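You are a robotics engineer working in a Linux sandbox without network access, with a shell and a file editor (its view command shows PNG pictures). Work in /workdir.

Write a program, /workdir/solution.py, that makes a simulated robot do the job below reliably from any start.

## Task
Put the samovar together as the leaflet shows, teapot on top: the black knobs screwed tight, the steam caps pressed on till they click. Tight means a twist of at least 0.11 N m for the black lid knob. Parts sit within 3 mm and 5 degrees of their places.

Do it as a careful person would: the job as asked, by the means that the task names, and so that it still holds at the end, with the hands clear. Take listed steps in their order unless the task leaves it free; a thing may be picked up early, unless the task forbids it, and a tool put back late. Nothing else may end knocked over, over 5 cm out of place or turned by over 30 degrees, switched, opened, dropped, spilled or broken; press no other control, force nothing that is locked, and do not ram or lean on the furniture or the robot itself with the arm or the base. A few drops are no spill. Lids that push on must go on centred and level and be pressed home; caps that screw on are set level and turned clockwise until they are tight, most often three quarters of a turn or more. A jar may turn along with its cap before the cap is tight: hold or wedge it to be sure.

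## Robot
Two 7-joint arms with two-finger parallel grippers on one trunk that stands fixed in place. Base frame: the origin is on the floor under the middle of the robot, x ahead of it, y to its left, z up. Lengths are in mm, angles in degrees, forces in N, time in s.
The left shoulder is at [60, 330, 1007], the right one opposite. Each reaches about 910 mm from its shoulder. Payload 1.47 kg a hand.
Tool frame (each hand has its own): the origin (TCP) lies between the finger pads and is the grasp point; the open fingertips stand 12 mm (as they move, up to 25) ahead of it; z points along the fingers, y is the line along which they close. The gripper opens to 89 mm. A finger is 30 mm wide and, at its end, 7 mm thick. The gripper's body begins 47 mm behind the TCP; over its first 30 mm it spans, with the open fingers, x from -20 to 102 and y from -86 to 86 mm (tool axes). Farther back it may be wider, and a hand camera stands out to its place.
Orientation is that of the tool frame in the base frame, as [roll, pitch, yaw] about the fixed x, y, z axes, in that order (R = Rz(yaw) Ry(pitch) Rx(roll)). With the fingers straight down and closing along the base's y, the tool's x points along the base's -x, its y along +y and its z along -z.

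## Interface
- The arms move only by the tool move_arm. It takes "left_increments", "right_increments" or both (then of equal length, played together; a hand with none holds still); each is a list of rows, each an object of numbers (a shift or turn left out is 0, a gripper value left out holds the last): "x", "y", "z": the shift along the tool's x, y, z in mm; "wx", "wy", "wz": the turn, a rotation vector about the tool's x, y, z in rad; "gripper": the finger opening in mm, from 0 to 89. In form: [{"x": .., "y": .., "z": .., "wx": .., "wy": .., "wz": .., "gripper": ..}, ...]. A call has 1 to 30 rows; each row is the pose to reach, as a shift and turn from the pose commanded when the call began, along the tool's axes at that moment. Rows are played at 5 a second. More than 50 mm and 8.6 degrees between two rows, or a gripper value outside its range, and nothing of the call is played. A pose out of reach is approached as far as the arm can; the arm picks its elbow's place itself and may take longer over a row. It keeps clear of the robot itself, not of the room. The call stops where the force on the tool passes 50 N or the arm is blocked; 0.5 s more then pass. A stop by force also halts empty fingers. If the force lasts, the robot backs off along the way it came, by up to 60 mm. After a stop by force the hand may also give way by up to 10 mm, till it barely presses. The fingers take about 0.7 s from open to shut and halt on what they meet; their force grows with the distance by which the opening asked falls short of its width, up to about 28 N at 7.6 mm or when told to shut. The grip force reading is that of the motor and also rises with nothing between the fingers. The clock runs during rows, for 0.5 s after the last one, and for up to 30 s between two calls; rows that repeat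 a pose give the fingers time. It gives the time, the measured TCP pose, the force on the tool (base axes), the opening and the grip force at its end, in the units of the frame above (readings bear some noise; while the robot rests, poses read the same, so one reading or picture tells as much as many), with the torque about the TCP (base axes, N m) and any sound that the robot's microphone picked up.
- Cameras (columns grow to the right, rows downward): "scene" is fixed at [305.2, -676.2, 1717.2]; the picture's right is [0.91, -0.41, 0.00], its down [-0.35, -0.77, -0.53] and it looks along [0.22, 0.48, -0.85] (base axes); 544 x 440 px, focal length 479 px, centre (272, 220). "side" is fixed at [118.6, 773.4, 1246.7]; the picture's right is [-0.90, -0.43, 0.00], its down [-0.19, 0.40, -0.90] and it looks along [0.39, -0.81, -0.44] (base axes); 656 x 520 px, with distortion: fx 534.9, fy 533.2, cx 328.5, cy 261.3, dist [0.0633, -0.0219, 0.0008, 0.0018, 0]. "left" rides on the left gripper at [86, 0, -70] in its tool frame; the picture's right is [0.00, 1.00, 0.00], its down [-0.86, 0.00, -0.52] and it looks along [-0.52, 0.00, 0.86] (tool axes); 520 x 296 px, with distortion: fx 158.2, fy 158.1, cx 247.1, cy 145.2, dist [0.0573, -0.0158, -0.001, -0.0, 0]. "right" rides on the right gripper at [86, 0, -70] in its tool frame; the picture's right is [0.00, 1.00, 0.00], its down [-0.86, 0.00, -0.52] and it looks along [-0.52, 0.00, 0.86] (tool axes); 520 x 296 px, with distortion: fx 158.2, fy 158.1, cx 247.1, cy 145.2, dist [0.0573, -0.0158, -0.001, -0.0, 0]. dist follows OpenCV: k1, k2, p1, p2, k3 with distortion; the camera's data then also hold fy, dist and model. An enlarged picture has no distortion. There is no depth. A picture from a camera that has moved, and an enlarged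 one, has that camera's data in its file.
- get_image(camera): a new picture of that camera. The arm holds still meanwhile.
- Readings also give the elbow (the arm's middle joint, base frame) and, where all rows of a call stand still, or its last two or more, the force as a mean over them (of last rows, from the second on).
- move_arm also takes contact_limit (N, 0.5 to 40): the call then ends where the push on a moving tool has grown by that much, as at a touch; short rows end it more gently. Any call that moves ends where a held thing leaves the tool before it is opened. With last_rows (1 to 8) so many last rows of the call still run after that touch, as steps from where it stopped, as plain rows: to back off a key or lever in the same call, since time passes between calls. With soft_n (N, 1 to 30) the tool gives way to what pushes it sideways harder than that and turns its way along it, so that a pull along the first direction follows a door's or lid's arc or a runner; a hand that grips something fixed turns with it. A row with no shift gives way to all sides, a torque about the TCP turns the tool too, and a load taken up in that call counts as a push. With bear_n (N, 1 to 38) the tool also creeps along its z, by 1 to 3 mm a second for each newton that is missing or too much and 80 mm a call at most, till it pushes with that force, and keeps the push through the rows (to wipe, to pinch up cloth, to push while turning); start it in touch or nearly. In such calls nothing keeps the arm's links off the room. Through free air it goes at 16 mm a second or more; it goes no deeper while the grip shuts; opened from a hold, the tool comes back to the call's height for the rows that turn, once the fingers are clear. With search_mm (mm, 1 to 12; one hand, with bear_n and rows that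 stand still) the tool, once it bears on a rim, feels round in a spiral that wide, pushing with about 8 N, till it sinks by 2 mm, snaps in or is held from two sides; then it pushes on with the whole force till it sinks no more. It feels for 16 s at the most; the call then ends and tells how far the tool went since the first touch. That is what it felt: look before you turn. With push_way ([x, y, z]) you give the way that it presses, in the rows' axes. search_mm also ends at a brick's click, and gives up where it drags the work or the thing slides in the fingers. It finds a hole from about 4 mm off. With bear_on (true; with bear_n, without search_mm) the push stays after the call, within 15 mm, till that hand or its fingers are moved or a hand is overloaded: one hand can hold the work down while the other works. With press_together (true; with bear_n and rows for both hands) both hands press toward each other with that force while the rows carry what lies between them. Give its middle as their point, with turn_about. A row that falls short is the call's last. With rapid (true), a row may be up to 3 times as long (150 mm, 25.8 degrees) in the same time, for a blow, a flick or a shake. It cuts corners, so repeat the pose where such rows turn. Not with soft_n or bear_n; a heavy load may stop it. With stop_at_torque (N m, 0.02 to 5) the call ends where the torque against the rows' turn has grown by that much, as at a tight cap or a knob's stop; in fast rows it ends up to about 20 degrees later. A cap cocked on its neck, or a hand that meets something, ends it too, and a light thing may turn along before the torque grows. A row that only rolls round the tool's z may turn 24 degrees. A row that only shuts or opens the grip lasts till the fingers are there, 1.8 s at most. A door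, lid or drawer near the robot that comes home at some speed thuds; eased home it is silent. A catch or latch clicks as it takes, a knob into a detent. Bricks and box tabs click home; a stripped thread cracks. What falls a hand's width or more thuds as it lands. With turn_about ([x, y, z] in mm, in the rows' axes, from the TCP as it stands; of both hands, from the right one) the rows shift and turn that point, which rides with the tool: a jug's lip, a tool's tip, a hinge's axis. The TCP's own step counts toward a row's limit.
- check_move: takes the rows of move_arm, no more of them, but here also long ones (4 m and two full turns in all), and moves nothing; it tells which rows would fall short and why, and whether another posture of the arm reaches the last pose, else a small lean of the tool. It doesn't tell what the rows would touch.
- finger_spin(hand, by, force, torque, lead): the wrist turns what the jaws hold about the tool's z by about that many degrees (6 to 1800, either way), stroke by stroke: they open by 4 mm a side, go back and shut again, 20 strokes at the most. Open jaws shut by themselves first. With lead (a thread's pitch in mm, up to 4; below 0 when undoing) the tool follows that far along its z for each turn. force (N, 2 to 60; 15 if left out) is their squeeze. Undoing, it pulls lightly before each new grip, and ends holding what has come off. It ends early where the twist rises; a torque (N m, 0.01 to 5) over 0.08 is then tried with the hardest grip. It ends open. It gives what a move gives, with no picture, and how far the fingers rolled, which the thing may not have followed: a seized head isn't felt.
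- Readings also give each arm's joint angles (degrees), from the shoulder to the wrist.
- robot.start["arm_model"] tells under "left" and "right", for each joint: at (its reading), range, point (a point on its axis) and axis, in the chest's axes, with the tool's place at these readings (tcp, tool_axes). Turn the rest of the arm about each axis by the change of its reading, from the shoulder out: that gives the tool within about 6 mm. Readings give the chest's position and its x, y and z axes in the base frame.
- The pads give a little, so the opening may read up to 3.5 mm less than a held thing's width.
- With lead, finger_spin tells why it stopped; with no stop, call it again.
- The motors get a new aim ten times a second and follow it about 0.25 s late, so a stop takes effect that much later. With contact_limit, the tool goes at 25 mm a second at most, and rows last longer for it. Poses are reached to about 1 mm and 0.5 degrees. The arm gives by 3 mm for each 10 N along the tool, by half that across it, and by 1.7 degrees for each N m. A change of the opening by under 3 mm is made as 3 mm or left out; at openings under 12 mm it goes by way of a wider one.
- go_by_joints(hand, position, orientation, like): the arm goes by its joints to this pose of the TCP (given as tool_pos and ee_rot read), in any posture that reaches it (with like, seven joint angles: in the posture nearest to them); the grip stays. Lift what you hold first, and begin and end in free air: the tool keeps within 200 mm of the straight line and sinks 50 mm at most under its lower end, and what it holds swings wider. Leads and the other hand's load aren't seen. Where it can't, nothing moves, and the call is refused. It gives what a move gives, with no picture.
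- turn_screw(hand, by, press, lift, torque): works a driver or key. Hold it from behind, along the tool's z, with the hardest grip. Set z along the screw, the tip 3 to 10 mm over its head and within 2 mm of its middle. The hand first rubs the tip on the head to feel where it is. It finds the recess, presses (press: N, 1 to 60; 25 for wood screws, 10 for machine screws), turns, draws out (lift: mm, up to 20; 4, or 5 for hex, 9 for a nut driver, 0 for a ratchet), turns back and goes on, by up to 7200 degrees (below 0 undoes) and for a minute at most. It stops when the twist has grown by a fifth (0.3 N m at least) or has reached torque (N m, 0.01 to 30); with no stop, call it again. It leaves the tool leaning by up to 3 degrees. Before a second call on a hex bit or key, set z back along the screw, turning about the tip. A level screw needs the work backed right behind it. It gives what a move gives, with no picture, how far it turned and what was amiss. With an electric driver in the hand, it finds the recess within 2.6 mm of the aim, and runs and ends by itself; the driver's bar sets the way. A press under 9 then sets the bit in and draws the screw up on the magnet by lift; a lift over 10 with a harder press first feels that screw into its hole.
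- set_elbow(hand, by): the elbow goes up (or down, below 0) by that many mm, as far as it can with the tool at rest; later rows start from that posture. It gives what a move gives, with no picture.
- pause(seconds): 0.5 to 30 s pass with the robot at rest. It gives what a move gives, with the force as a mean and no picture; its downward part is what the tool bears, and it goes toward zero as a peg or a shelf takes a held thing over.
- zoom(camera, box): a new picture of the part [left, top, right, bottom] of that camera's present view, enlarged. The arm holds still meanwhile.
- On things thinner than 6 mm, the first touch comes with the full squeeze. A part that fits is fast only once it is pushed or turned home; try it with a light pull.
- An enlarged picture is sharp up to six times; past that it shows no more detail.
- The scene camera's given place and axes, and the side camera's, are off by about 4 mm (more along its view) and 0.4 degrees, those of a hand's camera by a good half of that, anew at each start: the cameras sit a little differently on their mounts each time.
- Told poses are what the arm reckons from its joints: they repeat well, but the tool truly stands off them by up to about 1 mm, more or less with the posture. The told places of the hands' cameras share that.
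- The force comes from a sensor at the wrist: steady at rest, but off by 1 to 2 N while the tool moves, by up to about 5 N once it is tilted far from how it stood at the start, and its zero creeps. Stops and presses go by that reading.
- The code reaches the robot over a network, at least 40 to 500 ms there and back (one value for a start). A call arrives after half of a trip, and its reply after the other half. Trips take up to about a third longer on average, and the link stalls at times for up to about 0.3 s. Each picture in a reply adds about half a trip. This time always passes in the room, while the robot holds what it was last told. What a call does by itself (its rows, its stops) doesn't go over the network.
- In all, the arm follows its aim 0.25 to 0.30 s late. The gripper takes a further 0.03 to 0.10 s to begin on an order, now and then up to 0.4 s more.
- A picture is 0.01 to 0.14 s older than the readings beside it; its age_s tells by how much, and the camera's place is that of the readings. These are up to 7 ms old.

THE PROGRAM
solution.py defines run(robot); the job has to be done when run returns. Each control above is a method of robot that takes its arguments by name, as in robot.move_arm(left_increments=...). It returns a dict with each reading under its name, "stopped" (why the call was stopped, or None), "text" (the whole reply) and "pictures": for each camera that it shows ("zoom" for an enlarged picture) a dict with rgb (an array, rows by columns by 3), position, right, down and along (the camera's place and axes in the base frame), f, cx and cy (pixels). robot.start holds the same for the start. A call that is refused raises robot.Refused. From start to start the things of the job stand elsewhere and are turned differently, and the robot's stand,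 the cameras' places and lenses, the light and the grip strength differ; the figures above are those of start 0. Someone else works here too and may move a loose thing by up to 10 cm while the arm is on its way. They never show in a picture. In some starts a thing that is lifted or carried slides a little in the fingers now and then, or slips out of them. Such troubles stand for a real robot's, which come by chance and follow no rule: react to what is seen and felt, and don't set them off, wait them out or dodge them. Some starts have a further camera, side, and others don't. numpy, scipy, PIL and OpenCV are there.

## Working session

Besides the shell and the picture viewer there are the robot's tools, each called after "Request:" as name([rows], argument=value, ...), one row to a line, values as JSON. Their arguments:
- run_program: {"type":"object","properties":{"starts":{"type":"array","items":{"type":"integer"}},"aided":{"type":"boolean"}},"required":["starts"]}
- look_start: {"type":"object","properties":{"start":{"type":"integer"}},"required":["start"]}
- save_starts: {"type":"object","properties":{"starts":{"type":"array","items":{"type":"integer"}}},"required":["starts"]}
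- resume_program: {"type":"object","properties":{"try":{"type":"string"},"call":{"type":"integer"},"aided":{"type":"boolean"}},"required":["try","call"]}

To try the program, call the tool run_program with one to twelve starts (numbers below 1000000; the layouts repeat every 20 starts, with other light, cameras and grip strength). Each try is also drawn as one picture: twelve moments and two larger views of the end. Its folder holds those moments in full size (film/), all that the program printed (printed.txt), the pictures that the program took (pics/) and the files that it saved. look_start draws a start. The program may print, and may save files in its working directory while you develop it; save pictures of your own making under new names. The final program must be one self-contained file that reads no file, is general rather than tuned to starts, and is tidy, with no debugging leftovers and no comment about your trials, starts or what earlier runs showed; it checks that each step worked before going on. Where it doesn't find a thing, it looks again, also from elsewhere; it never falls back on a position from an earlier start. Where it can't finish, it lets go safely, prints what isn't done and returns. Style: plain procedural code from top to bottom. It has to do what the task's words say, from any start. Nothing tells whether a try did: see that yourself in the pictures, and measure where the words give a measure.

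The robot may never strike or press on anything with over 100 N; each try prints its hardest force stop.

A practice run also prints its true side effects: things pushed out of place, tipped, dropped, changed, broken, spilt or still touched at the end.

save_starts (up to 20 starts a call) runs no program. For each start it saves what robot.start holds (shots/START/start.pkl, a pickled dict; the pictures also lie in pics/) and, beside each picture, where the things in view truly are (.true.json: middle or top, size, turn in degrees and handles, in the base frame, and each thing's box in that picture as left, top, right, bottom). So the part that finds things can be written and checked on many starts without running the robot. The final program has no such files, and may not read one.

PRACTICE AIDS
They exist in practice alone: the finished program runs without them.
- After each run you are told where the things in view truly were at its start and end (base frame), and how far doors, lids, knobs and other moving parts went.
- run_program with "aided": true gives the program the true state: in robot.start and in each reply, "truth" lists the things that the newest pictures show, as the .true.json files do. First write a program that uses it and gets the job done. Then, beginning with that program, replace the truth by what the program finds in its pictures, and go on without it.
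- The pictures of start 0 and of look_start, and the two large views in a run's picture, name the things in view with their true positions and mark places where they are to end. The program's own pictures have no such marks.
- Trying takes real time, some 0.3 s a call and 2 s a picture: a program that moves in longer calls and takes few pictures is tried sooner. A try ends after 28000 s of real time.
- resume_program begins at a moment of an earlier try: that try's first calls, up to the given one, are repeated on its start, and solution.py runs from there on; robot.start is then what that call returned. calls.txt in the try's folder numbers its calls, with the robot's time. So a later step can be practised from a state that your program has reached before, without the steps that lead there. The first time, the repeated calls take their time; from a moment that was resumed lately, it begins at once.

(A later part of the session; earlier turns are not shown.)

```bash
cd /workdir; cat dev/e_find.py
```

```text
# ---------------------------------------------------------------- finding things by their colours

HIDDEN, BLUE, SHADE, DARK, LIGHT, YELLOW, RED, BROWN, GREEN = range(9)
# How much a pixel of each of these kinds speaks for a material.
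EVIDENCE = {
    "brass": (0, -1, -0.2, -0.1, 0.0, 1.0, -0.2, -0.2, -0.3),
    "copper": (0, -1, 0.1, 0.0, -0.3, -0.5, 1.0, 0.4, -1.0),
    "brown": (0, -1, 0.0, 0.1, -0.2, -1.0, 0.2, 1.0, -1.0),
    "black": (0, -1, 0.5, 1.0, 0.2, -0.5, -1.0, -0.4, -0.5),
    "steel": (0, -0.5, 0.1, 0.3, 1.0, -0.5, -1.0, -0.5, -0.7),
    "green": (0, -1, 0.0, 0.0, 0.2, -0.7, -1.0, -1.0, 1.0),
    "paper": (0, -4, -2.0, 0.5, 1.0, 0.3, 0.3, 0.3, 0.3),
}
WEIGHTS = np.array(list(EVIDENCE.values()), np.float32)
SIZES = {name: float(np.prod(np.ptp(cloud, axis=0)) ** (1 / 3)) for name, cloud in CLOUDS.items()}


def skin(solids, spacing):
    """Points all over the solids, each with the number of its material."""
    points = [surface([item], spacing) for item in solids]
    return np.vstack(points), np.repeat([list(EVIDENCE).index(item["colour"]) for item in solids],
                                        [len(each) for each in points])


SKINS = {name: skin(solids, SIZES[name] / 16) for name, solids in SHAPES.items()}


def tints(view):
    """Each pixel's brightness, redness and greenness, on a scale of ratios."""
    logs = np.log(cv2.GaussianBlur(view["rgb"].astype(np.float32), (0, 0), 0.8) + 6)
    return logs @ np.array([[1 / 3, 1, -0.5], [1 / 3, 0, 1], [1 / 3, -1, -0.5]], np.float32)


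def table_grid(low, high, spacing):
    steps = [np.arange(start, end, spacing) for start, end in zip(low, high)]
    return np.stack(np.meshgrid(*steps, [cell.table]), -1)[:, :, 0]


def table_tint(views):
    """The tint of the blue table top in a camera's pictures."""
    grid, seen = table_grid((200, -600), (850, 600), 8).reshape(-1, 3), []
    for view in views:
        pixels, depth = project(view, grid)
        seen.append(sample(tints(view), pixels[in_picture(view, pixels) & (depth > 50)]))
    seen = np.vstack(seen)
    seen = seen[seen[:, 0] > np.percentile(seen[:, 0], 20)]
    bluest = np.median(seen[seen[:, 1] < np.percentile(seen[:, 1], 40)], axis=0)
    return np.median(seen[(abs(seen - bluest) < (0.4, 0.12, 0.05)).all(1)], axis=0)


def pixel_kinds(view):
    if "kinds" not in view:
        bright, red, green = np.moveaxis(tints(view) - view["arm"].tint, -1, 0)
        plain = (abs(red) < 0.17) & (abs(green) < 0.055)
        tests = [plain & (bright > -0.45), plain, (green > 0.055) & (red < 0.3),
                 (red > 0.45) & (green > 0.045) | (red > 0.3) & (green > 0.09), (red > 0.75) & (green <= 0.045),
                 (red > 0.25) & (green < -0.04), bright < -0.35]
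        view["kinds"] = np.select(tests, [BLUE, SHADE, GREEN, YELLOW, RED, BROWN, DARK], LIGHT).astype(np.uint8)
    return view["kinds"]


def measure_table(views):
    """Note where the table top is: where its outline takes in the most of its blue and the least of all else.
    The window behind it is of a like blue, but brighter."""
    grid = table_grid((-100, -1000), (1300, 1000), 5)
    seen, blue = np.zeros((2, *grid.shape[:2]), bool)
    for view in views:
        pixels, depth = project(view, grid)
        inside = in_picture(view, pixels) & (depth > 50)
        like = (pixel_kinds(view) == BLUE) & (tints(view)[..., 0] < view["arm"].tint[0] + 0.4)
        seen, blue = seen | inside, blue | inside & (sample(np.float32(like), pixels) > 0.5)
    merit = ndimage.uniform_filter(blue - 0.25 * seen, TABLE_SIZE[::-1] // 5, mode="constant")
    cell.top = grid.reshape(-1, 3)[merit.argmax(), :2] + np.outer([-0.5, 0.5], TABLE_SIZE - 12)


def rays(view, pixels, height):
    """Where the rays through pixels meet a level."""
    local = np.concatenate([(pixels + 0.5 - (view["cx"], view["cy"])) / view["f"], np.ones_like(pixels[..., :1])], -1)
    ways, eye = local @ view["camera"][:3, :3].T, view["camera"][:3, 3]
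    return eye + ways * (height - eye[2]) / np.minimum(ways[..., 2:], -1e-3)


def unexplained(view, known):
    """The kinds of the pixels that show the table, or something on it that is not among the known things."""
    rows, columns = view["rgb"].shape[:2]
    spots = rays(view, np.stack(np.meshgrid(np.arange(columns), np.arange(rows)), -1), cell.table)[..., :2]
    covered = np.uint8(((spots < cell.top[0] + 4) | (spots > cell.top[1] - 4)).any(-1))
    for item in view["hand"] + [item for thing in known for item in posed(SHAPES[thing.name], thing.pose)]:
        pixels, depth = project(view, surface([item], 15))
        if (depth > 15).any():
            hull = cv2.convexHull(np.int32(pixels[depth > 15].clip(-5000, 5000)))
            cv2.fillConvexPoly(covered, hull, 1)
            cv2.polylines(covered, [hull], True, 1, 6)
    return pixel_kinds(view) * (1 - covered)


def agreement(scenes, name, pose, shifts):
    """For each shift of a thing, how much its pixels speak for it, and how many of them tell anything."""
    points, materials = place(pose, SKINS[name][0]), SKINS[name][1]
    total, count = np.zeros(len(shifts)), np.zeros(len(shifts))
    for view, kinds in scenes:
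        pixels, depth = project(view, points)
        if not in_picture(view, pixels).any() or depth.min() < 20:
            continue
        order = np.argsort(depth)
        cells = np.floor(pixels[order] * depth.mean() / view["f"] * 10 / SIZES[name]) @ (1, 4096)
        _, first, members = np.unique(cells, return_index=True, return_counts=True)
        front = order[first[members > 1]]
        spots, depth = project(view, points[front] + shifts[:, None])
        columns, rows = np.moveaxis(np.round(spots).astype(int).clip(0, np.array(kinds.shape[::-1]) - 1), -1, 0)
        seen = kinds[rows, columns] * in_picture(view, spots)
        if "depths" in view:
            seen *= depth < view["depths"][rows, columns] + 5
        total += WEIGHTS[materials[front], seen].sum(1)
        count += (seen != HIDDEN).sum(1)
    return total, count


def likely_spots(scenes, name, height):
    """Places at a height over which a thing's colours show, the clearest first."""
    weights, found = WEIGHTS[np.unique(SKINS[name][1])].max(0).clip(-0.3), []
    for view, kinds in scenes:
        width = int(0.7 * SIZES[name] * view["f"] / (view["camera"][2, 3] - cell.table)) | 1
        image = cv2.blur(cv2.blur(weights[kinds], (width, width)), (width // 2 | 1, width // 2 | 1))
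        peaks = np.argwhere((image == ndimage.maximum_filter(image, 2 * width)) & (image > 0.12))
        found += [(image[row, column], rays(view, np.array([column, row]), height)) for row, column in peaks]
    spots = []
    for _, spot in sorted(found, key=lambda item: -item[0]):
        if from_edge(spot) > 0 and all(length(spot - other) > 0.4 * SIZES[name] for other in spots):
            spots.append(spot)
    return spots[:7]


def resting(name, pose):
    """The pose raised or lowered until the thing touches the table."""
    return raised(pose, cell.table - place(pose, CLOUDS[name])[:, 2].min())


def aloft(name, pose):
    return pose[2, 3] > resting(name, pose)[2, 3] + 6


def rests(name):
    """The ways in which a thing can lie on a table, upright first. The tube is the same either way up."""
    cloud = CLOUDS[name] - CLOUDS[name].mean(0)
    azimuths = range(0, 360, 15) if SYMMETRY[name] < ROUND else [0]
    tilts = range(0, 91 if name == "tube" else 181, 2)
    poses = [[turn(y=tilt) @ turn(z=azimuth) for azimuth in azimuths] for tilt in tilts]
    heights = np.array([[-(cloud @ pose[2, :3]).min() for pose in row] for row in poses])
    found = [np.eye(4)]
    for row, column in np.argwhere(heights <= ndimage.minimum_filter(heights, (9, 5), mode=("nearest", "wrap"))):
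        if all(poses[row][column][2] @ (other @ turn(z=360 / SYMMETRY[name] * half))[2] < 0.97
               for other in found for half in (0, 1)):
            found.append(poses[row][column])
    return found


def shift_grid(reach, count=9, level=True):
    steps = np.linspace(-reach, reach, count)
    return np.stack(np.meshgrid(steps, steps, [0.0] if level else steps), -1).reshape(-1, 3)


def best_placing(scenes, name, poses, shifts):
    """Of the poses, each with each of the shifts, the one that the colours speak for most, after its score."""
    scores = np.array([agreement(scenes, name, pose, shifts)[0] for pose in poses])
    which, where = np.unravel_index(scores.argmax(), scores.shape)
    return scores.max(), shift(*shifts[where]) @ poses[which]


def steel_round(views, pose):
    """For each turn of the lid (every 2 degrees), how much steel shows where its studs would be. Glare tells nothing."""
    stud = surface(SHAPES["lid"][1:2], 2)
    spots = np.array([place(pose @ turn(z=angle), stud[stud[:, 2] > 13]) for angle in range(0, 360, 2)])
    steel = np.zeros(len(spots))
    for view in views:
        pixels = project(view, spots)[0]
        seen, red = in_picture(view, pixels, 2), sample(tints(view)[..., 1], pixels)
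        if seen.mean() > 0.5:
            paler = np.percentile(red[seen], 70) - red
            steel += (seen & (sample(view["rgb"], pixels).max(-1) < 245) & (paler > 0.5) & (paler < 1.2)).mean(1)
    return steel.reshape(2, -1).sum(0)


def stud_turn(views, pose):
    return pose @ turn(z=2 * steel_round(views, pose).argmax())


def lay_on_edges(views, name, pose, slack, known):
    """Fit a thing that rests on the table to its edges in some views. Gives its pose and the share of edges found."""
    middle = place(pose, CLOUDS[name].mean(0))
    views = [view for view in views if in_picture(view, project(view, place(pose, CLOUDS[name]))[0]).mean() > 0.3]
    cover = [item for thing in known for item in posed(SHAPES[thing.name], thing.pose)]
    upright = lean(pose) < 5
    freedom = (slack, slack, 0 if upright and SYMMETRY[name] == ROUND else 6, 0 if upright else 3)
    level = np.cross(UP, pose[:3, 2]) / max(length(pose[:2, 2]), 1e-6)

    def varied(values):
        return resting(name, shift(*middle + (*values[:2], 0)) @ turn(z=values[2]) @ turn(*level * values[3])
                       @ shift(*-middle) @ pose)

    values, share = adjust(views, SHAPES[name], lambda values: [varied(values)] * len(views), freedom, cover)
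    return varied(values), share


def distinct(name, options, count):
    """Of (score, pose) pairs so many of the best poses, none much like another."""
    axes, kept = slice(2, 3) if SYMMETRY[name] == ROUND or name == "lid" else slice(0, 3), []
    for _, pose in sorted(options, key=lambda option: -option[0]):
        if len(kept) < count and all(length(pose[:3, 3] - other[:3, 3]) > SIZES[name] / 3
                                     or abs(pose - other)[:3, axes].max() > 0.3 for other in kept):
            kept.append(pose)
    return kept


def guesses(scenes, name, fallen):
    """Poses of a thing on the table that the colours speak for."""
    size, centre, options = SIZES[name], CLOUDS[name].mean(0), []
    for spot in likely_spots(scenes, name, cell.table + min(HEIGHTS[name], size) / 2):
        near = [(view, kinds) for view, kinds in scenes if in_picture(view, project(view, spot)[0], -size / 2)]
        for rest in rests(name) if fallen else [np.eye(4)]:
            angles = range(0, 360 // SYMMETRY[name] if lean(rest) % 180 < 1 else 360, 15)
            angles = range(-20, 21, 10) if name == "leaflet" else angles
            for first in range(0, len(angles), 6):
                poses = [resting(name, shift(*spot) @ turn(z=angle) @ rest @ shift(*-centre))
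                         for angle in angles[first:first + 6]]
                pose = best_placing(near, name, poses, shift_grid(0.6 * size))[1]
                for reach in (0.15 * size, 8) if size > 100 else (0.12 * size,):
                    poses = [swung(pose, place(pose, centre), angle) for angle in (0, -4, 4, -8, 8)]
                    score, pose = best_placing(near, name, poses, shift_grid(reach))
                options.append((score, pose))
    return distinct(name, options, 12 if fallen else 4)


def scenes_of(views, known):
    return [(view, unexplained(view, known)) for view in views]


def judge(scenes, name, pose, slack, known):
    """Fit a thing to some scenes. Gives its pose, and how well edges and colours bear it out: 0 if they do not."""
    pose, share = lay_on_edges([view for view, _ in scenes], name, pose, slack, known)
    total, count = agreement(scenes, name, pose, np.zeros((1, 3)))
    colour = total[0] / (count[0] + 15)
    return pose, (colour + share) * (colour > 0.15 and share > 0.35)


def find(name, views, known, fallen, hints):
    """A thing's pose on the table, among what the known things leave unexplained in the views; or None."""
    def best_of(poses):
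        return max((judge(scenes, name, pose, SIZES[name] / 8, known) for pose in poses), key=lambda each: each[1])

    scenes = scenes_of(views, known)
    poses = hints + guesses(scenes, name, fallen)
    if not poses:
        return None
    pose, merit = best_of(poses)
    if SIZES[name] > 100:
        pose, merit = best_of([pose @ shift(y=offset) for offset in (0, -8, 8, -16, 16)]
                              + [swung(pose, place(pose, CLOUDS[name].mean(0)), angle) for angle in (-4, 4)])
    if name == "teapot":
        pose, merit = best_of([pose, resting(name, pose @ turn(z=180))])
    if not merit:
        return None
    return stud_turn(views, pose) if name == "lid" else pose


# ---------------------------------------------------------------- finding what has fallen onto the samovar

def scene_aloft(view, name, solids, known):
    """A view with the depths of the solids, and the kinds of its pixels but for where those look like the part."""
    points, materials = skin(solids, 1.5)
    pixels, depth = project(view, points)
    seen, codes = in_picture(view, pixels), np.full(view["rgb"].shape[:2], 16 * 2000 - 1)
    columns, rows = np.round(pixels[seen]).astype(int).T
    np.minimum.at(codes, (rows, columns), 16 * depth[seen].astype(int) + materials[seen])
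    depths, nearest = np.divmod(ndimage.minimum_filter(codes, 5), 16)
    kinds = np.where(pixel_kinds(view) >= YELLOW, pixel_kinds(view), unexplained(view, known))
    misleading = [*np.unique(SKINS[name][1]), list(EVIDENCE).index("brown")]
    return dict(view, depths=depths), kinds * ~np.isin(nearest, misleading)


def leanings(steepest, spacing):
    """Turns that tip the upright over to all sides, up to an angle."""
    return [turn(z=heading) @ turn(y=tilt) @ turn(z=-heading) for tilt in range(0, steepest + 1, spacing)
            for heading in np.linspace(0, 360, int(360 / spacing * np.sin(np.radians(tilt))) + 1, endpoint=False)]


def guesses_aloft(scenes, name, middle):
    """Poses of a part near a point, in any attitude, that the colours speak for."""
    size, centred = SIZES[name], shift(*-CLOUDS[name].mean(0))
    spots = middle + shift_grid(110, min(int(600 / size), 24), False)
    scores = np.max([agreement(scenes, name, shift(*middle) @ tilt @ centred, spots - middle)[0]
                     for tilt in leanings(90, 90)], axis=0)
    attitudes = [tilt @ turn(z=spin) @ centred for tilt in leanings(90 if name == "tube" else 180, 20)
                 for spin in range(0, 360 // SYMMETRY[name], 30 if name != "lid" else 180)]
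    options = []
    for _ in range(2):
        spot = spots[scores.argmax()]
        scores[np.linalg.norm(spots - spot, axis=1) < size] = -np.inf
        options += [best_placing(scenes, name, [shift(*spot) @ attitude], shift_grid(size / 3, 5, False))
                    for attitude in attitudes]
    return [best_placing(scenes, name, [pose], shift_grid(size / 8, 5, False))[1]
            for pose in distinct(name, options, 12)]


def guesses_near(views, name, goal, cover):
    """Poses of a part that is on its way into its seat, straight or askew, that the edges speak for."""
    options = []
    for distance, tilt in product(np.linspace(0, goal.entry, int(goal.entry / 12) + 2), leanings(24, 12)):
        pose = shift(*goal.mouth) @ tilt @ shift(*goal.way * distance - goal.mouth) @ goal.pose
        effects, slides, merit = [], [], 0.0
        for view in views:
            _, pixels, normals = edges_in_view(view, SHAPES[name], pose, cover)
            pixel, depth = project(view, goal.mouth)
            slide, more = best_slide(view, pixels, normals, 9 * view["f"] / depth)
            effects.append((project(view, goal.mouth + np.eye(3))[0] - pixel).T)
            slides.append(slide)
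            merit += more
        step = np.linalg.lstsq(np.vstack(effects), np.concatenate(slides), rcond=0.1)[0]
        options.append((merit, shift(*step) @ pose))
    return [goal.pose] + [pose for _, pose in sorted(options, key=lambda option: -option[0])[:8]]


def judge_aloft(scenes, name, pose, cover):
    """Fit a part to some scenes, free to move every way. Gives its pose and how well they bear it out, or 0."""
    views, centre = [view for view, _ in scenes], shift(*CLOUDS[name].mean(0))
    freedom = (4, 4, 4, 6, 6, 0 if SYMMETRY[name] == ROUND else 6)
    for _ in range(2):
        values, share = adjust(views, SHAPES[name], lambda values: [
            pose @ centre @ moved(np.eye(4), values) @ inverse(centre)] * len(views), freedom, cover)
        pose = pose @ centre @ moved(np.eye(4), values) @ inverse(centre)
    total, count = agreement(scenes, name, pose, np.zeros((1, 3)))
    colour = total[0] / (count[0] + 15)
    return pose, (colour + share) * (colour > -0.1 and share > 0.5)


def find_aloft(name, views, goal, known):
    """A part's pose on or in the samovar, or None."""
    solids = [item for thing in known if thing.fitted for item in posed(SHAPES[thing.name], thing.pose)]
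    scenes = [scene_aloft(view, name, solids, [thing for thing in known if not thing.fitted]) for view in views]
    poses = guesses_aloft(scenes, name, np.r_[cell.boiler.pose[:2, 3], max(goal.mouth[2], cell.table + 170)])
    poses += guesses_near(views, name, goal, solids)
    pose, merit = max((judge_aloft(scenes, name, pose, solids) for pose in poses), key=lambda each: each[1])
    return true_spin(views[0], name, pose, solids) if merit else None
```

```bash
cd /workdir; cp -r dev /tmp/dev_031b; cat test/m7.py; cat dev/hooks.py | head -120; cat /tmp/sub.py
```

```text
import traceback
FROM=None
def run(robot):
    robot=Proxy(robot); DEV.t0=time.time()
    try:
        if FROM:
            global get_bearings,set_up,LEAFLET
            load_state(robot,FROM[0]); get_bearings=lambda:None; set_up=lambda r:None; del LEAFLET[:FROM[1]]
        assemble(robot); print('real %.0f'%(time.time()-DEV.t0))
    except Exception as e: open('error.txt','w').write(traceback.format_exc()); print('ERROR',repr(e)[:200])
    pickle.dump(DEV.views,open('views.pkl','wb')); pickle.dump(DEV.joints,open('joints.pkl','wb'))

# ---- development hooks
import os,builtins
LOG=open('log.txt','w',buffering=1)
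def print(*a):
    builtins.print(*a,file=LOG)
    if str(a[0]).startswith(('ERROR','Not done','Trouble','Done')): builtins.print(str(a[0])[:110],*a[1:])
DEV=SimpleNamespace(joints=[],n=0,calls=0,views=[],truth=[],label='')
STD={'stopped','text','pictures','truth','time_s','chest position','chest axes'}
class Proxy:
    def __init__(s,r): s.r=r; s.start=r.start; s.Refused=r.Refused
    def __getattr__(s,name):
        f=getattr(s.r,name)
        def g(**kw):
            r=f(**kw); DEV.calls+=1; DEV.last=r
            if r.get('truth') is not None and name in('zoom','get_image'): DEV.truth=r['truth']
            if 'left_tool_pos' in r:
                h='left' if 'left_increments' in kw or kw.get('hand')=='left' else 'right' if 'right_increments' in kw or kw.get('hand')=='right' else (cell.working.hand if cell.working else 'left')
                DEV.joints.append((DEV.calls,name,h,r[h+'_tool_pos'],r[h+'_ee_rot'],r[h+'_joint angles'],r[h+'_elbow'],r['time_s']))
                rows=kw.get(h+'_increments',[]); opt={k:v for k,v in kw.items() if 'incr' not in k}
                extra={k:v for k,v in r.items() if k not in STD and not k.startswith(('head pan','left_','right_','left j','right j','stopped in'))}
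                if opt.get('seconds')==0.5: pass
                elif name!='zoom' and set(opt)-{'stop_at_torque'} or r['stopped'] or extra or name!='move_arm' and name!='zoom':
                    print(f"    #{DEV.calls} t{r['time_s']:.0f} {name} {h} n{len(rows)} {opt} p{r[h+'_tool_pos']} F{r.get(h+'_mean force',r[h+'_contact_force'])} T{r[h+'_torque']} o{r[h+'_opening']} g{r[h+'_grip_force']}",(r['stopped'] or '').split('; the commanded')[0].replace('the force on the tool changed by as much as was asked','touch')[:200],extra or '',*([r[h+'_joint angles'],r[h+'_elbow']] if name=='set_elbow' else []))
            return r
        return g
_fit=fit; _bf=best_fit
def strip(view): return {k:v for k,v in view.items() if k not in('slopes','edge maps','kinds','arm')}|{'hand name':view['arm'].hand,'tint':view['arm'].tint}
def log_fit(who,view,solids,pose,p,share,screens):
    DEV.n+=1; d=difference(pose,p)
    print(f"  fit{DEV.n} #{DEV.calls} {who} {DEV.label} share {share:.2f} d{d} -> {desc(p)}")
    overlay(view,[(solids,p,screens)],1,f"{DEV.n} {who} {DEV.label} {share:.2f}").save(f'fit{DEV.n:03d}.jpg',quality=88)
    DEV.views.append((DEV.n,who,DEV.label,strip(view),pose,p,cell.working.pose if cell.working else None))
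def fit(view,solids,pose,freedom,screens=(),search=0.0,about=None):
    p,share=_fit(view,solids,pose,freedom,screens,search,about)
    who=sys._getframe(1).f_code.co_name
    if who not in('fit_mount','<listcomp>','<genexpr>'): log_fit(who,view,solids,pose,p,share,screens)
    return p,share
def best_fit(view,solids,poses,*a):
    p,share=_bf(view,solids,poses,*a); who=sys._getframe(1).f_code.co_name
    if who!='fit_spin' or len(poses)>1: log_fit(who,view,solids,poses[0],p,share,a[1])
    return p,share
_lf=look_for
def look_for(thing,views,fallen=False):
    t=time.time(); _lf(thing,views,fallen); print('  look_for',thing.name,len(views),fallen,'NONE' if thing.missing else desc(thing.pose)+' L%.0f'%lean(thing.pose),'%.0fs'%(time.time()-t))
    if len(views)<3 and views:
        DEV.n+=1; sheet([overlay(v,[] if thing.missing else [(SHAPES[thing.name],thing.pose)],1,f'{DEV.n} examine') for v in views],f'fit{DEV.n:03d}.jpg')
        DEV.views.append((DEV.n,'examine',thing.name,[strip(v) for v in views],thing.pose,[(t.name,t.pose) for t in accounted(thing)],cell.top))
_ts=take_stock
def take_stock(views,fallen):
    before=[(t.name,t.pose,t.missing,t.fitted,t.seated) for t in cell.things]
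    _ts(views,fallen); DEV.n+=1; print(f'  stock{DEV.n} #{DEV.calls} missing',[t.name for t in cell.things if t.missing])
    sheet([overlay(v,[(SHAPES[t.name],t.pose) for t in accounted()],1) for v in views[-8:]],f'fit{DEV.n:03d}.jpg',1570)
    DEV.views.append((DEV.n,'stock',fallen,[strip(v) for v in views],before,cell.top,None))
_take=take
def take(move):
    DEV.label=move.thing.name; print('STEP',move.thing.name,'final' if move.goal.host else 'relay','seated'*move.thing.seated,move.arm.hand,desc(move.start@move.grip.pose),desc(move.end@move.grip.pose),move.arm.joints.round(),'real %.0f'%(time.time()-DEV.t0))
    _take(move)
_ds=do_step
def do_step(task):
    i=[t is task for t in LEAFLET].index(True); save_state(i); r=_ds(task); show_truth(task.name); return r
_rec=recover
def recover(move,goal):
    print('  recover #%d'%DEV.calls); _rec(move,goal)
_fa=find_aloft
def find_aloft(name,views,goal,known):
    t=time.time(); p=_fa(name,views,goal,known); DEV.n+=1
    print(f'  aloft{DEV.n} #{DEV.calls}',name,len(views),'NONE' if p is None else desc(inverse(cell.boiler.pose)@p)+' L%.0f'%lean(p),'%.0fs'%(time.time()-t)); show_truth(name)
    solids=[item for thing in known if thing.fitted for item in posed(SHAPES[thing.name],thing.pose)]
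    sheet([overlay(v,[] if p is None else [(SHAPES[name],p,solids)],1,f'{DEV.n} aloft {name}') for v in views],f'fit{DEV.n:03d}.jpg')
    DEV.views.append((DEV.n,'aloft',name,[strip(v) for v in views],p,[(t.name,t.pose,t.fitted) for t in known],(cell.top,cell.table,cell.boiler.pose,{k:v for k,v in vars(goal).items() if k not in('step','fasten')})))
    return p
_st=screw_tight
def screw_tight(arm):
    n=DEV.calls; _st(arm); print('  tight after',DEV.calls-n,'calls',arm.torque,arm.force)
def save_state(tag):
    st={k:v for k,v in vars(cell).items() if k!='robot'}
    pickle.dump((st,DEV.calls),open(f'state_{tag}.pkl','wb')); print(f'  == state {tag} at call {DEV.calls}')
def load_state(robot,path):
    st,DEV.calls=pickle.load(open(path,'rb')); vars(cell).update(st); cell.robot=robot; cell.heard=''; note(robot.start)
def show_truth(*names):
    for t in DEV.truth:
        if NAMES.get(t['name']) in names: print('     truth',NAMES[t['name']],t['centre'],'yaw',t['yaw'],'tilt',t['tilt'],t['foot_top_z'])
_fm=fit_mount
def fit_mount(views,boiler):
    m,p,s=_fm(views,boiler); print('  fit_mount',len(views),'views share %.2f'%s,difference(np.eye(4),m),desc(p))
    DEV.views.append((0,'mount','',[strip(view) for view in views],m,p,None))
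    return m,p,s
_ca=caught
def caught(arm,goal,hanging):
    z=arm.pose[2,3]; f=(hanging-steady_force(arm))@goal.way; r=_ca(arm,goal,hanging); print(f'  caught {goal.name} {r} pull {f:.2f} lowered {z-arm.pose[2,3]:.1f}'); return r
def sub(f,a,b,n=1):
    s=open(f).read(); assert s.count(a)>=1,(f,a); open(f,'w').write(s.replace(a,b) if n==0 else s.replace(a,b,n))
def cut(f,a,b,new):
    "replace from a up to (not including) b"
    s=open(f).read(); i=s.index(a); j=s.index(b,i+1) if b else len(s); open(f,'w').write(s[:i]+new+s[j:])
```

```bash
cd /workdir; cat dev/g_plan.py
```

```text
# ---------------------------------------------------------------- choosing a hand and a grip

TILTS = (0, 8, -8, 16, -16, 24, -24, 32, -32, 40)
STEEPEST = 61
LIFT = 45


def pinch(contact, width, depth, azimuths=(0,), tilts=TILTS, offset=0):
    """Where the pads take a part, how far apart, how much lower they reach, how the hand may stand, and how far
    from their middle they take it."""
    return SimpleNamespace(**locals())


def part(title, *pinches):
    """The last of the pinches also serves to stand the part up when it has fallen over."""
    return SimpleNamespace(**locals())


PARTS = {
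    "plug": part("tap plug", pinch((0, 0, 47), 35.7, 12, (90,))),
    "pan": part("ash pan", pinch((54, 0, 9.6), 16.5, 7, (180,), (62,)),
                pinch((-8, 0, 11), 50.6, 7.5, (0, 180), (0, 12, -12, 24))),
    "tube": part("fire tube", pinch((0, 0, 132), 44, 18), pinch((0, 0, 110), 44, 0, tilts=())),
    "basket": part("charcoal basket", pinch((0, 0, 108), 42.6, 4.5)),
    "lid": part("samovar lid", pinch((0, 0, 23), 52, 9, range(0, 180, 15))),
    "knob": part("lid knob", pinch((0, 0, 19), 23, 8, offset=7)),
    "cap": part("steam cap", pinch((0, 0, 8), 16, 5.5)),
    "crown": part("teapot crown", pinch((0, 0, 49), 85, 12), pinch((0, 0, 12), 52, 0, tilts=())),
    "teapot": part("teapot", pinch((0, 0, 59), 55, 5, range(0, 360, 15))),
    "strainer": part("tea strainer", pinch((0, 0, 40), 53, 4.5)),
    "teapot lid": part("teapot lid", pinch((0, 0, 22), 16, 7.5), pinch((0, 0, 8), 53, 0, tilts=())),
}


def alike(name, pose):
    """The poses in which a part looks as it does at this one."""
    count, ends = SYMMETRY[name], [pose]
    if name == "tube" and lean(pose) > 45:
        ends.append(pose @ shift(z=HEIGHTS[name]) @ turn(x=180))
    return [end @ turn(z=index * 360 / count) for end in ends for index in range(count)]


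def upright_grip(name, spot, pose):
    """The tool's poses in a part's frame: at the part, drawn back from it, raised to look at it, and lifting it.
    Also how wide the fingers open to take it and to let it go, and the least that they may close to."""
    near = backed(pose, spot.depth + 14)
    over = raised(near, max(HEIGHTS[name] + 22 - place(near, [0, 0, fingertip(spot.width)])[2], 0))
    return SimpleNamespace(pose=pose, near=near, over=over, away=raised(pose, LIFT), contact=np.array(spot.contact),
                           width=spot.width, wide=min(spot.width + 16, WIDEST), slack=min(spot.width + 7, WIDEST),
                           least=spot.width - 5)


def fallen_grip(name, contact, width, pose, least):
    """The same for a part that lies: the tool comes and goes along its own axis, with the fingers clear of it all."""
    near = backed(pose, width / 2 + 26)
    wide = min(2 * abs(place(inverse(pose), CLOUDS[name])[:, 1]).max() + 14, width + 40, WIDEST)
    return SimpleNamespace(pose=pose, near=near, over=backed(near, 20), away=backed(pose, LIFT),
                           contact=np.array(contact), width=width, wide=wide, slack=wide, least=least)


def keeps_off(name, grip):
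    """Whether only the pads touch the part."""
    return all(box_gap(grip.pose, hand_boxes(grip.width + slack), balls_of(name, np.eye(4))) > gap
               for slack, gap in ((6, 1.5), (16, 3)))


def grips(name):
    """The ways to hold an upright part, each with its cost."""
    for spot in PARTS[name].pinches:
        for tilt, azimuth in product(spot.tilts, spot.azimuths):
            sine, cosine = abs(np.sin(np.radians(tilt))), np.cos(np.radians(tilt))
            inward = min(15, spot.depth / max(2 * sine, 1e-6))
            along, overlap = np.sign(tilt) * (15 - inward) or spot.offset, (spot.depth - inward * sine) / cosine
            pose = shift(*spot.contact) @ downward(azimuth, tilt) @ shift(along, 0, overlap - fingertip(spot.width))
            grip = upright_grip(name, spot, pose)
            if keeps_off(name, grip):
                yield abs(tilt) / 5, grip


def slanted_grips(name, tilt):
    """The ways to hold a fallen part with the tool at an angle to its axis, each with its cost."""
    spot = PARTS[name].pinches[-1]
    for azimuth, along, overlap in product(spot.azimuths, (0, 5, 10, -5, -10), (12, 7, 4, 2.5)):
        pose = shift(*spot.contact) @ downward(azimuth, tilt) @ shift(-along, 0, overlap - fingertip(spot.width))
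        grip = fallen_grip(name, spot.contact, spot.width, pose, spot.width - 5)
        if keeps_off(name, grip):
            yield abs(along) / 3 + 24 / overlap, grip


def rough_grips(thing):
    """The ways to pinch a fallen part just as it lies, each with its cost."""
    cloud, back = place(thing.pose, CLOUDS[thing.name]), inverse(thing.pose)
    for share, azimuth, tilt in product((0.5, 0.15, 0.85), range(0, 360, 15), (0, 20, -20, 40, -40, 55, 65)):
        middle = place(thing.pose, (0, 0, share * HEIGHTS[thing.name]))
        tip = shift(*middle[:2], max(middle[2] - 12, cloud[:, 2].min() + 3)) @ downward(azimuth, tilt)
        tip = tip @ shift(15 * np.sign(tilt))
        local = place(inverse(tip), cloud)
        held = local[(abs(local[:, 0]) < 15) & (local[:, 2] < 0), 1]
        if len(held) and np.ptp(held) < WIDEST - 10:
            width, pose = np.ptp(held), back @ tip @ shift(y=(held.min() + held.max()) / 2)
            grip = fallen_grip(thing.name, place(back, middle), width, backed(pose, fingertip(width)), 3)
            if keeps_off(thing.name, grip):
                yield abs(tilt) / 5 + width / 3 + abs(share - 0.5) * 30, grip


def drawn_out(goal, pose, distance):
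    return shift(*(goal.way * distance)) @ pose


def peeking(goal, tool):
    """The tool moved on past a goal, so that its camera sees that behind a wide load."""
    return shift(*(-goal.peek * tool[:2, 0] / length(tool[:2, 0]))) @ tool


def crowding(arm, poses, opening, balls):
    """What it costs to have the hand so near to other things."""
    if min(table_gap(pose, hand_boxes(opening)) for pose in poses) < 1:
        return np.inf
    gap = 14
    for pose in poses:
        gap = min(gap, arm_gap(arm, pose, opening, balls))
        if gap < 1:
            return np.inf
    return (14 - gap) ** 2 / 8


def start_stations(pose, grip):
    return [pose @ tool for tool in (grip.pose, grip.near, grip.over, grip.away)]


def end_stations(goal, pose, grip):
    way_in = [drawn_out(goal, pose, distance) @ grip.pose for distance in np.linspace(0, goal.entry + 15, 3)]
    return way_in + [pose @ grip.near, backed(pose @ grip.near, 25), peeking(goal, way_in[-1])]


def best_start(arm, poses, grip, balls):
    """Of the poses in which a part may be thought to stand the cheapest to take it in with a grip, after its cost."""
    options = [(max(strain(arm, tool) for tool in start_stations(pose, grip)), pose) for pose in poses
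               if table_gap(pose @ grip.pose, hand_boxes(grip.width)) > 0]
    return cheapest(options, lambda pose: (crowding(arm, start_stations(pose, grip), grip.wide, balls), pose))


def best_end(arm, name, goal, poses, grip, balls):
    """Of a part's poses at a goal the cheapest to bring it to with a grip, after its cost."""
    def cost(pose):
        astray = 0 if goal.side is None else abs(wrap(bearing((pose @ grip.pose)[:3, 0]) - goal.side))
        return max(strain(arm, tool) for tool in end_stations(goal, pose, grip)) + (astray / 12) ** 2

    def room(pose):
        if box_gap(drawn_out(goal, pose, goal.entry + 15), part_box(name), balls) < 5:
            return np.inf, pose
        return crowding(arm, end_stations(goal, pose, grip), grip.slack, balls), pose

    return cheapest([(cost(pose), pose) for pose in poses], room)


def ways_home(name, goal, balls):
    """The hands and grips that can bring a part to a goal, each with its cost and the part's pose there."""
    ways = []
    for cost, grip in grips(name):
        for arm in cell.arms.values():
            more, end = best_end(arm, name, goal, alike(name, goal.pose), grip, balls)
            if end is not None:
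                ways.append((cost + more, SimpleNamespace(arm=arm, grip=grip, goal=goal, end=end)))
    return ways


def best_move(thing, pose, ways, balls):
    """The best of those ways for a thing that stands at a pose, or None."""
    def rate(way):
        cost, start = best_start(way.arm, alike(thing.name, pose), way.grip, balls)
        return cost, SimpleNamespace(thing=thing, start=start, **vars(way))

    return cheapest(ways, rate)[1]


def spot_goal(pose):
    return SimpleNamespace(host=None, pose=pose, entry=0, way=UP, side=None, peek=0)


def free_spots(thing, facing, near, balls):
    """Poses on the table, turned like facing, with room round them; those next to a point come first."""
    low = balls[balls[:, 2] < cell.table + HEIGHTS[thing.name] + 60]
    taken = cKDTree(low[:, :2])
    grid = np.stack(np.meshgrid(np.arange(-300, 301, 20), np.arange(-400, 401, 20)), -1).reshape(-1, 2)
    tried = []
    for spot in near[:2] + grid[np.argsort(np.linalg.norm(grid, axis=1))]:
        pose = shift(*spot, cell.table) @ turn(z=bearing(facing[:3, 0]))
        foot = place(pose, CLOUDS[thing.name][::7])[:, :2]
        if (all(length(spot - other) > 25 for other in tried) and from_edge(spot) > 45
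                and taken.query(foot)[0].min() > 24 and taken.query(spot)[0] > 30):
            tried.append(spot)
            yield pose


def moves_home(thing, goal, balls):
    """The move that takes a thing to its goal, or two with a stop on the table between them, or none."""
    ways = ways_home(thing.name, goal, balls)
    direct = best_move(thing, thing.pose, ways, balls)
    if direct or not ways:
        return [direct] if direct else []
    for spot in islice(free_spots(thing, goal.pose, drawn_out(goal, goal.pose, goal.entry + 30)[:3, 3], balls), 40):
        second = best_move(thing, spot, ways, balls)
        first = second and best_move(thing, thing.pose, ways_home(thing.name, spot_goal(spot), balls), balls)
        if first:
            return [first, second]
    return []


def room_left(moves, balls):
    """How far the balls are from the hands and their loads at the ends of such moves."""
    gaps = []
    for move in moves:
        tools = start_stations(move.start, move.grip) + end_stations(move.goal, move.end, move.grip)
        gaps += [arm_gap(move.arm, tool, move.grip.wide, balls) for tool in tools]
        gaps += [box_gap(tool @ inverse(move.grip.pose), part_box(move.thing.name), balls) for tool in tools[4:7]]
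    return min(gaps)


def handy_spots(arm, thing, balls):
    """Free spots on the table; first those at an easy distance from the shoulder, toward the thing."""
    heading = bearing(thing.pose[:3, 3] - arm.shoulder)
    return free_spots(thing, np.eye(4), place(shift(*arm.shoulder) @ turn(z=heading), (430, 0, 0)), balls)


def way_down(arm):
    """A free spot on the table, as a pose, to which a hand can bring its load upright."""
    thing, balls = arm.load, scenery(arm.load)
    poses = [spot @ turn(z=angle) for spot in islice(handy_spots(arm, thing, balls), 20) for angle in range(0, 360, 30)]
    pose = best_end(arm, thing.name, spot_goal(None), poses, arm.grip, balls)[1]
    if pose is None:
        raise Trouble("there is no place to put it down")
    return pose


def laid_at(name, spot, attitude):
    return resting(name, shift(*spot[:3, 3] - place(attitude, CLOUDS[name].mean(0))) @ attitude)


def turning_move(thing, lying, arm, grip, tilt, balls):
    """A move that takes a fallen part with a grip and puts it down with the tool at a tilt, after its cost."""
    cost, start = best_start(arm, alike(thing.name, lying), grip, balls)
    if start is None:
        return np.inf, None
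    goal, poses, balls = spot_goal(None), [], scenery(thing)
    for spot, azimuth in product(islice(handy_spots(arm, thing, balls), 30), range(0, 360, 30)):
        pose = laid_at(thing.name, spot, downward(azimuth, tilt) @ inverse(grip.pose))
        drop = max(2 - table_gap(pose @ grip.pose, hand_boxes(grip.width)), 0)
        if drop < 14:
            poses.append(raised(pose, drop))
    more, end = best_end(arm, thing.name, goal, poses, grip, balls)
    if end is None:
        return np.inf, None
    drop = end[2, 3] - resting(thing.name, end)[2, 3]
    return cost + more + drop, SimpleNamespace(arm=arm, thing=thing, grip=grip, goal=goal, start=start, end=end)


def tipping_angle(name):
    """How far a part can lean and still fall back on its foot."""
    cloud = CLOUDS[name] - CLOUDS[name].mean(0)
    heights = [-place(turn(x=angle), cloud)[:, 2].min() for angle in range(100)]
    return int(np.argmax(np.diff(heights, append=0) < 0))


def standing_move(thing, lying, balls):
    """The best move that stands a lying part up or lays an upturned one on its side, or None."""
    slope, steady, options = lean(lying), 0.6 * tipping_angle(thing.name), []
    for tilt in slope + np.array([-34, -29, -22, -12, 0, 15]):
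        left = max(tilt - STEEPEST, 0)
        if left < steady or slope > 120:
            penalty = 12 * left / steady if left < steady else 40 + abs(left - 90) / 3
            options += [(penalty + cost, (arm, grip, tilt - left))
                        for cost, grip in slanted_grips(thing.name, tilt) for arm in cell.arms.values()]
    return cheapest(options, lambda choice: turning_move(thing, lying, *choice, balls))[1]


def righting(thing, balls):
    """The move that stands a fallen part up, else one that lays it where that can be done, or none."""
    def carry(choice):
        arm, grip = choice
        cost, end = best_end(arm, thing.name, goal, [goal.pose], grip, scenery(thing))
        return cost, SimpleNamespace(arm=arm, thing=thing, grip=grip, goal=goal, start=thing.pose, end=end)

    move = standing_move(thing, thing.pose, balls)
    if move:
        return [move]
    options = [(cost + best_start(arm, [thing.pose], grip, balls)[0], (arm, grip))
               for cost, grip in rough_grips(thing) for arm in cell.arms.values()]
    cost, (arm, _) = min(options, key=lambda option: option[0], default=(np.inf, (None, None)))
    spots = islice(handy_spots(arm, thing, scenery(thing)), 0, 120, 3) if cost < np.inf else ()
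    for spot, angle in product(spots, (0, 70, -70)):
        angle += bearing(spot[:3, 3] - arm.shoulder) - bearing(thing.pose[:3, 2])
        goal = spot_goal(laid_at(thing.name, spot, turn(z=angle) @ thing.pose))
        move = cheapest(options, carry)[1]
        if move and standing_move(thing, goal.pose, scenery(thing)):
            return [move]
    return []


def move_aside(thing, moves):
    """The move that takes a thing out of the way of those moves, or none."""
    balls = scenery(thing)
    if lean(thing.pose) > 10:
        return righting(thing, balls)
    spots = (spot for spot in free_spots(thing, thing.pose, thing.pose[:3, 3], balls)
             if length(spot[:2, 3] - cell.boiler.pose[:2, 3]) > 200 and spot[0, 3] < cell.boiler.pose[0, 3] + 60
             and from_edge(spot[:3, 3]) > 80 and room_left(moves, balls_of(thing.name, spot)) > 28)
    for spot in islice(spots, 12):
        move = best_move(thing, thing.pose, ways_home(thing.name, spot_goal(spot), balls), balls)
        if move:
            return [move]
    return []


def next_move(thing, goal):
    """What to move now so that a thing gets to its goal: itself, or another part that is in the way."""
    def plan(*ignored):
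        balls = scenery(thing, *ignored)
        moves = moves_home(thing, goal, balls) if lean(thing.pose) < steepest else []
        return moves or (righting(thing, balls) if lean(thing.pose) > 10 else [])

    steepest = 50 if aloft(thing.name, thing.pose) else 10
    moves = plan()
    if moves:
        return moves[0]
    movable = [other for other in others(thing) if other.name in PARTS and not other.fitted]
    moves = plan(*movable)
    gaps = [room_left(moves, balls_of(other.name, other.pose, 6)) if moves else np.inf for other in movable]
    for index in np.argsort(gaps):
        aside = gaps[index] < 20 and move_aside(movable[index], moves)
        if aside:
            return aside[0]
    raise Trouble("no hand can take it as it lies and bring it to its place")
```

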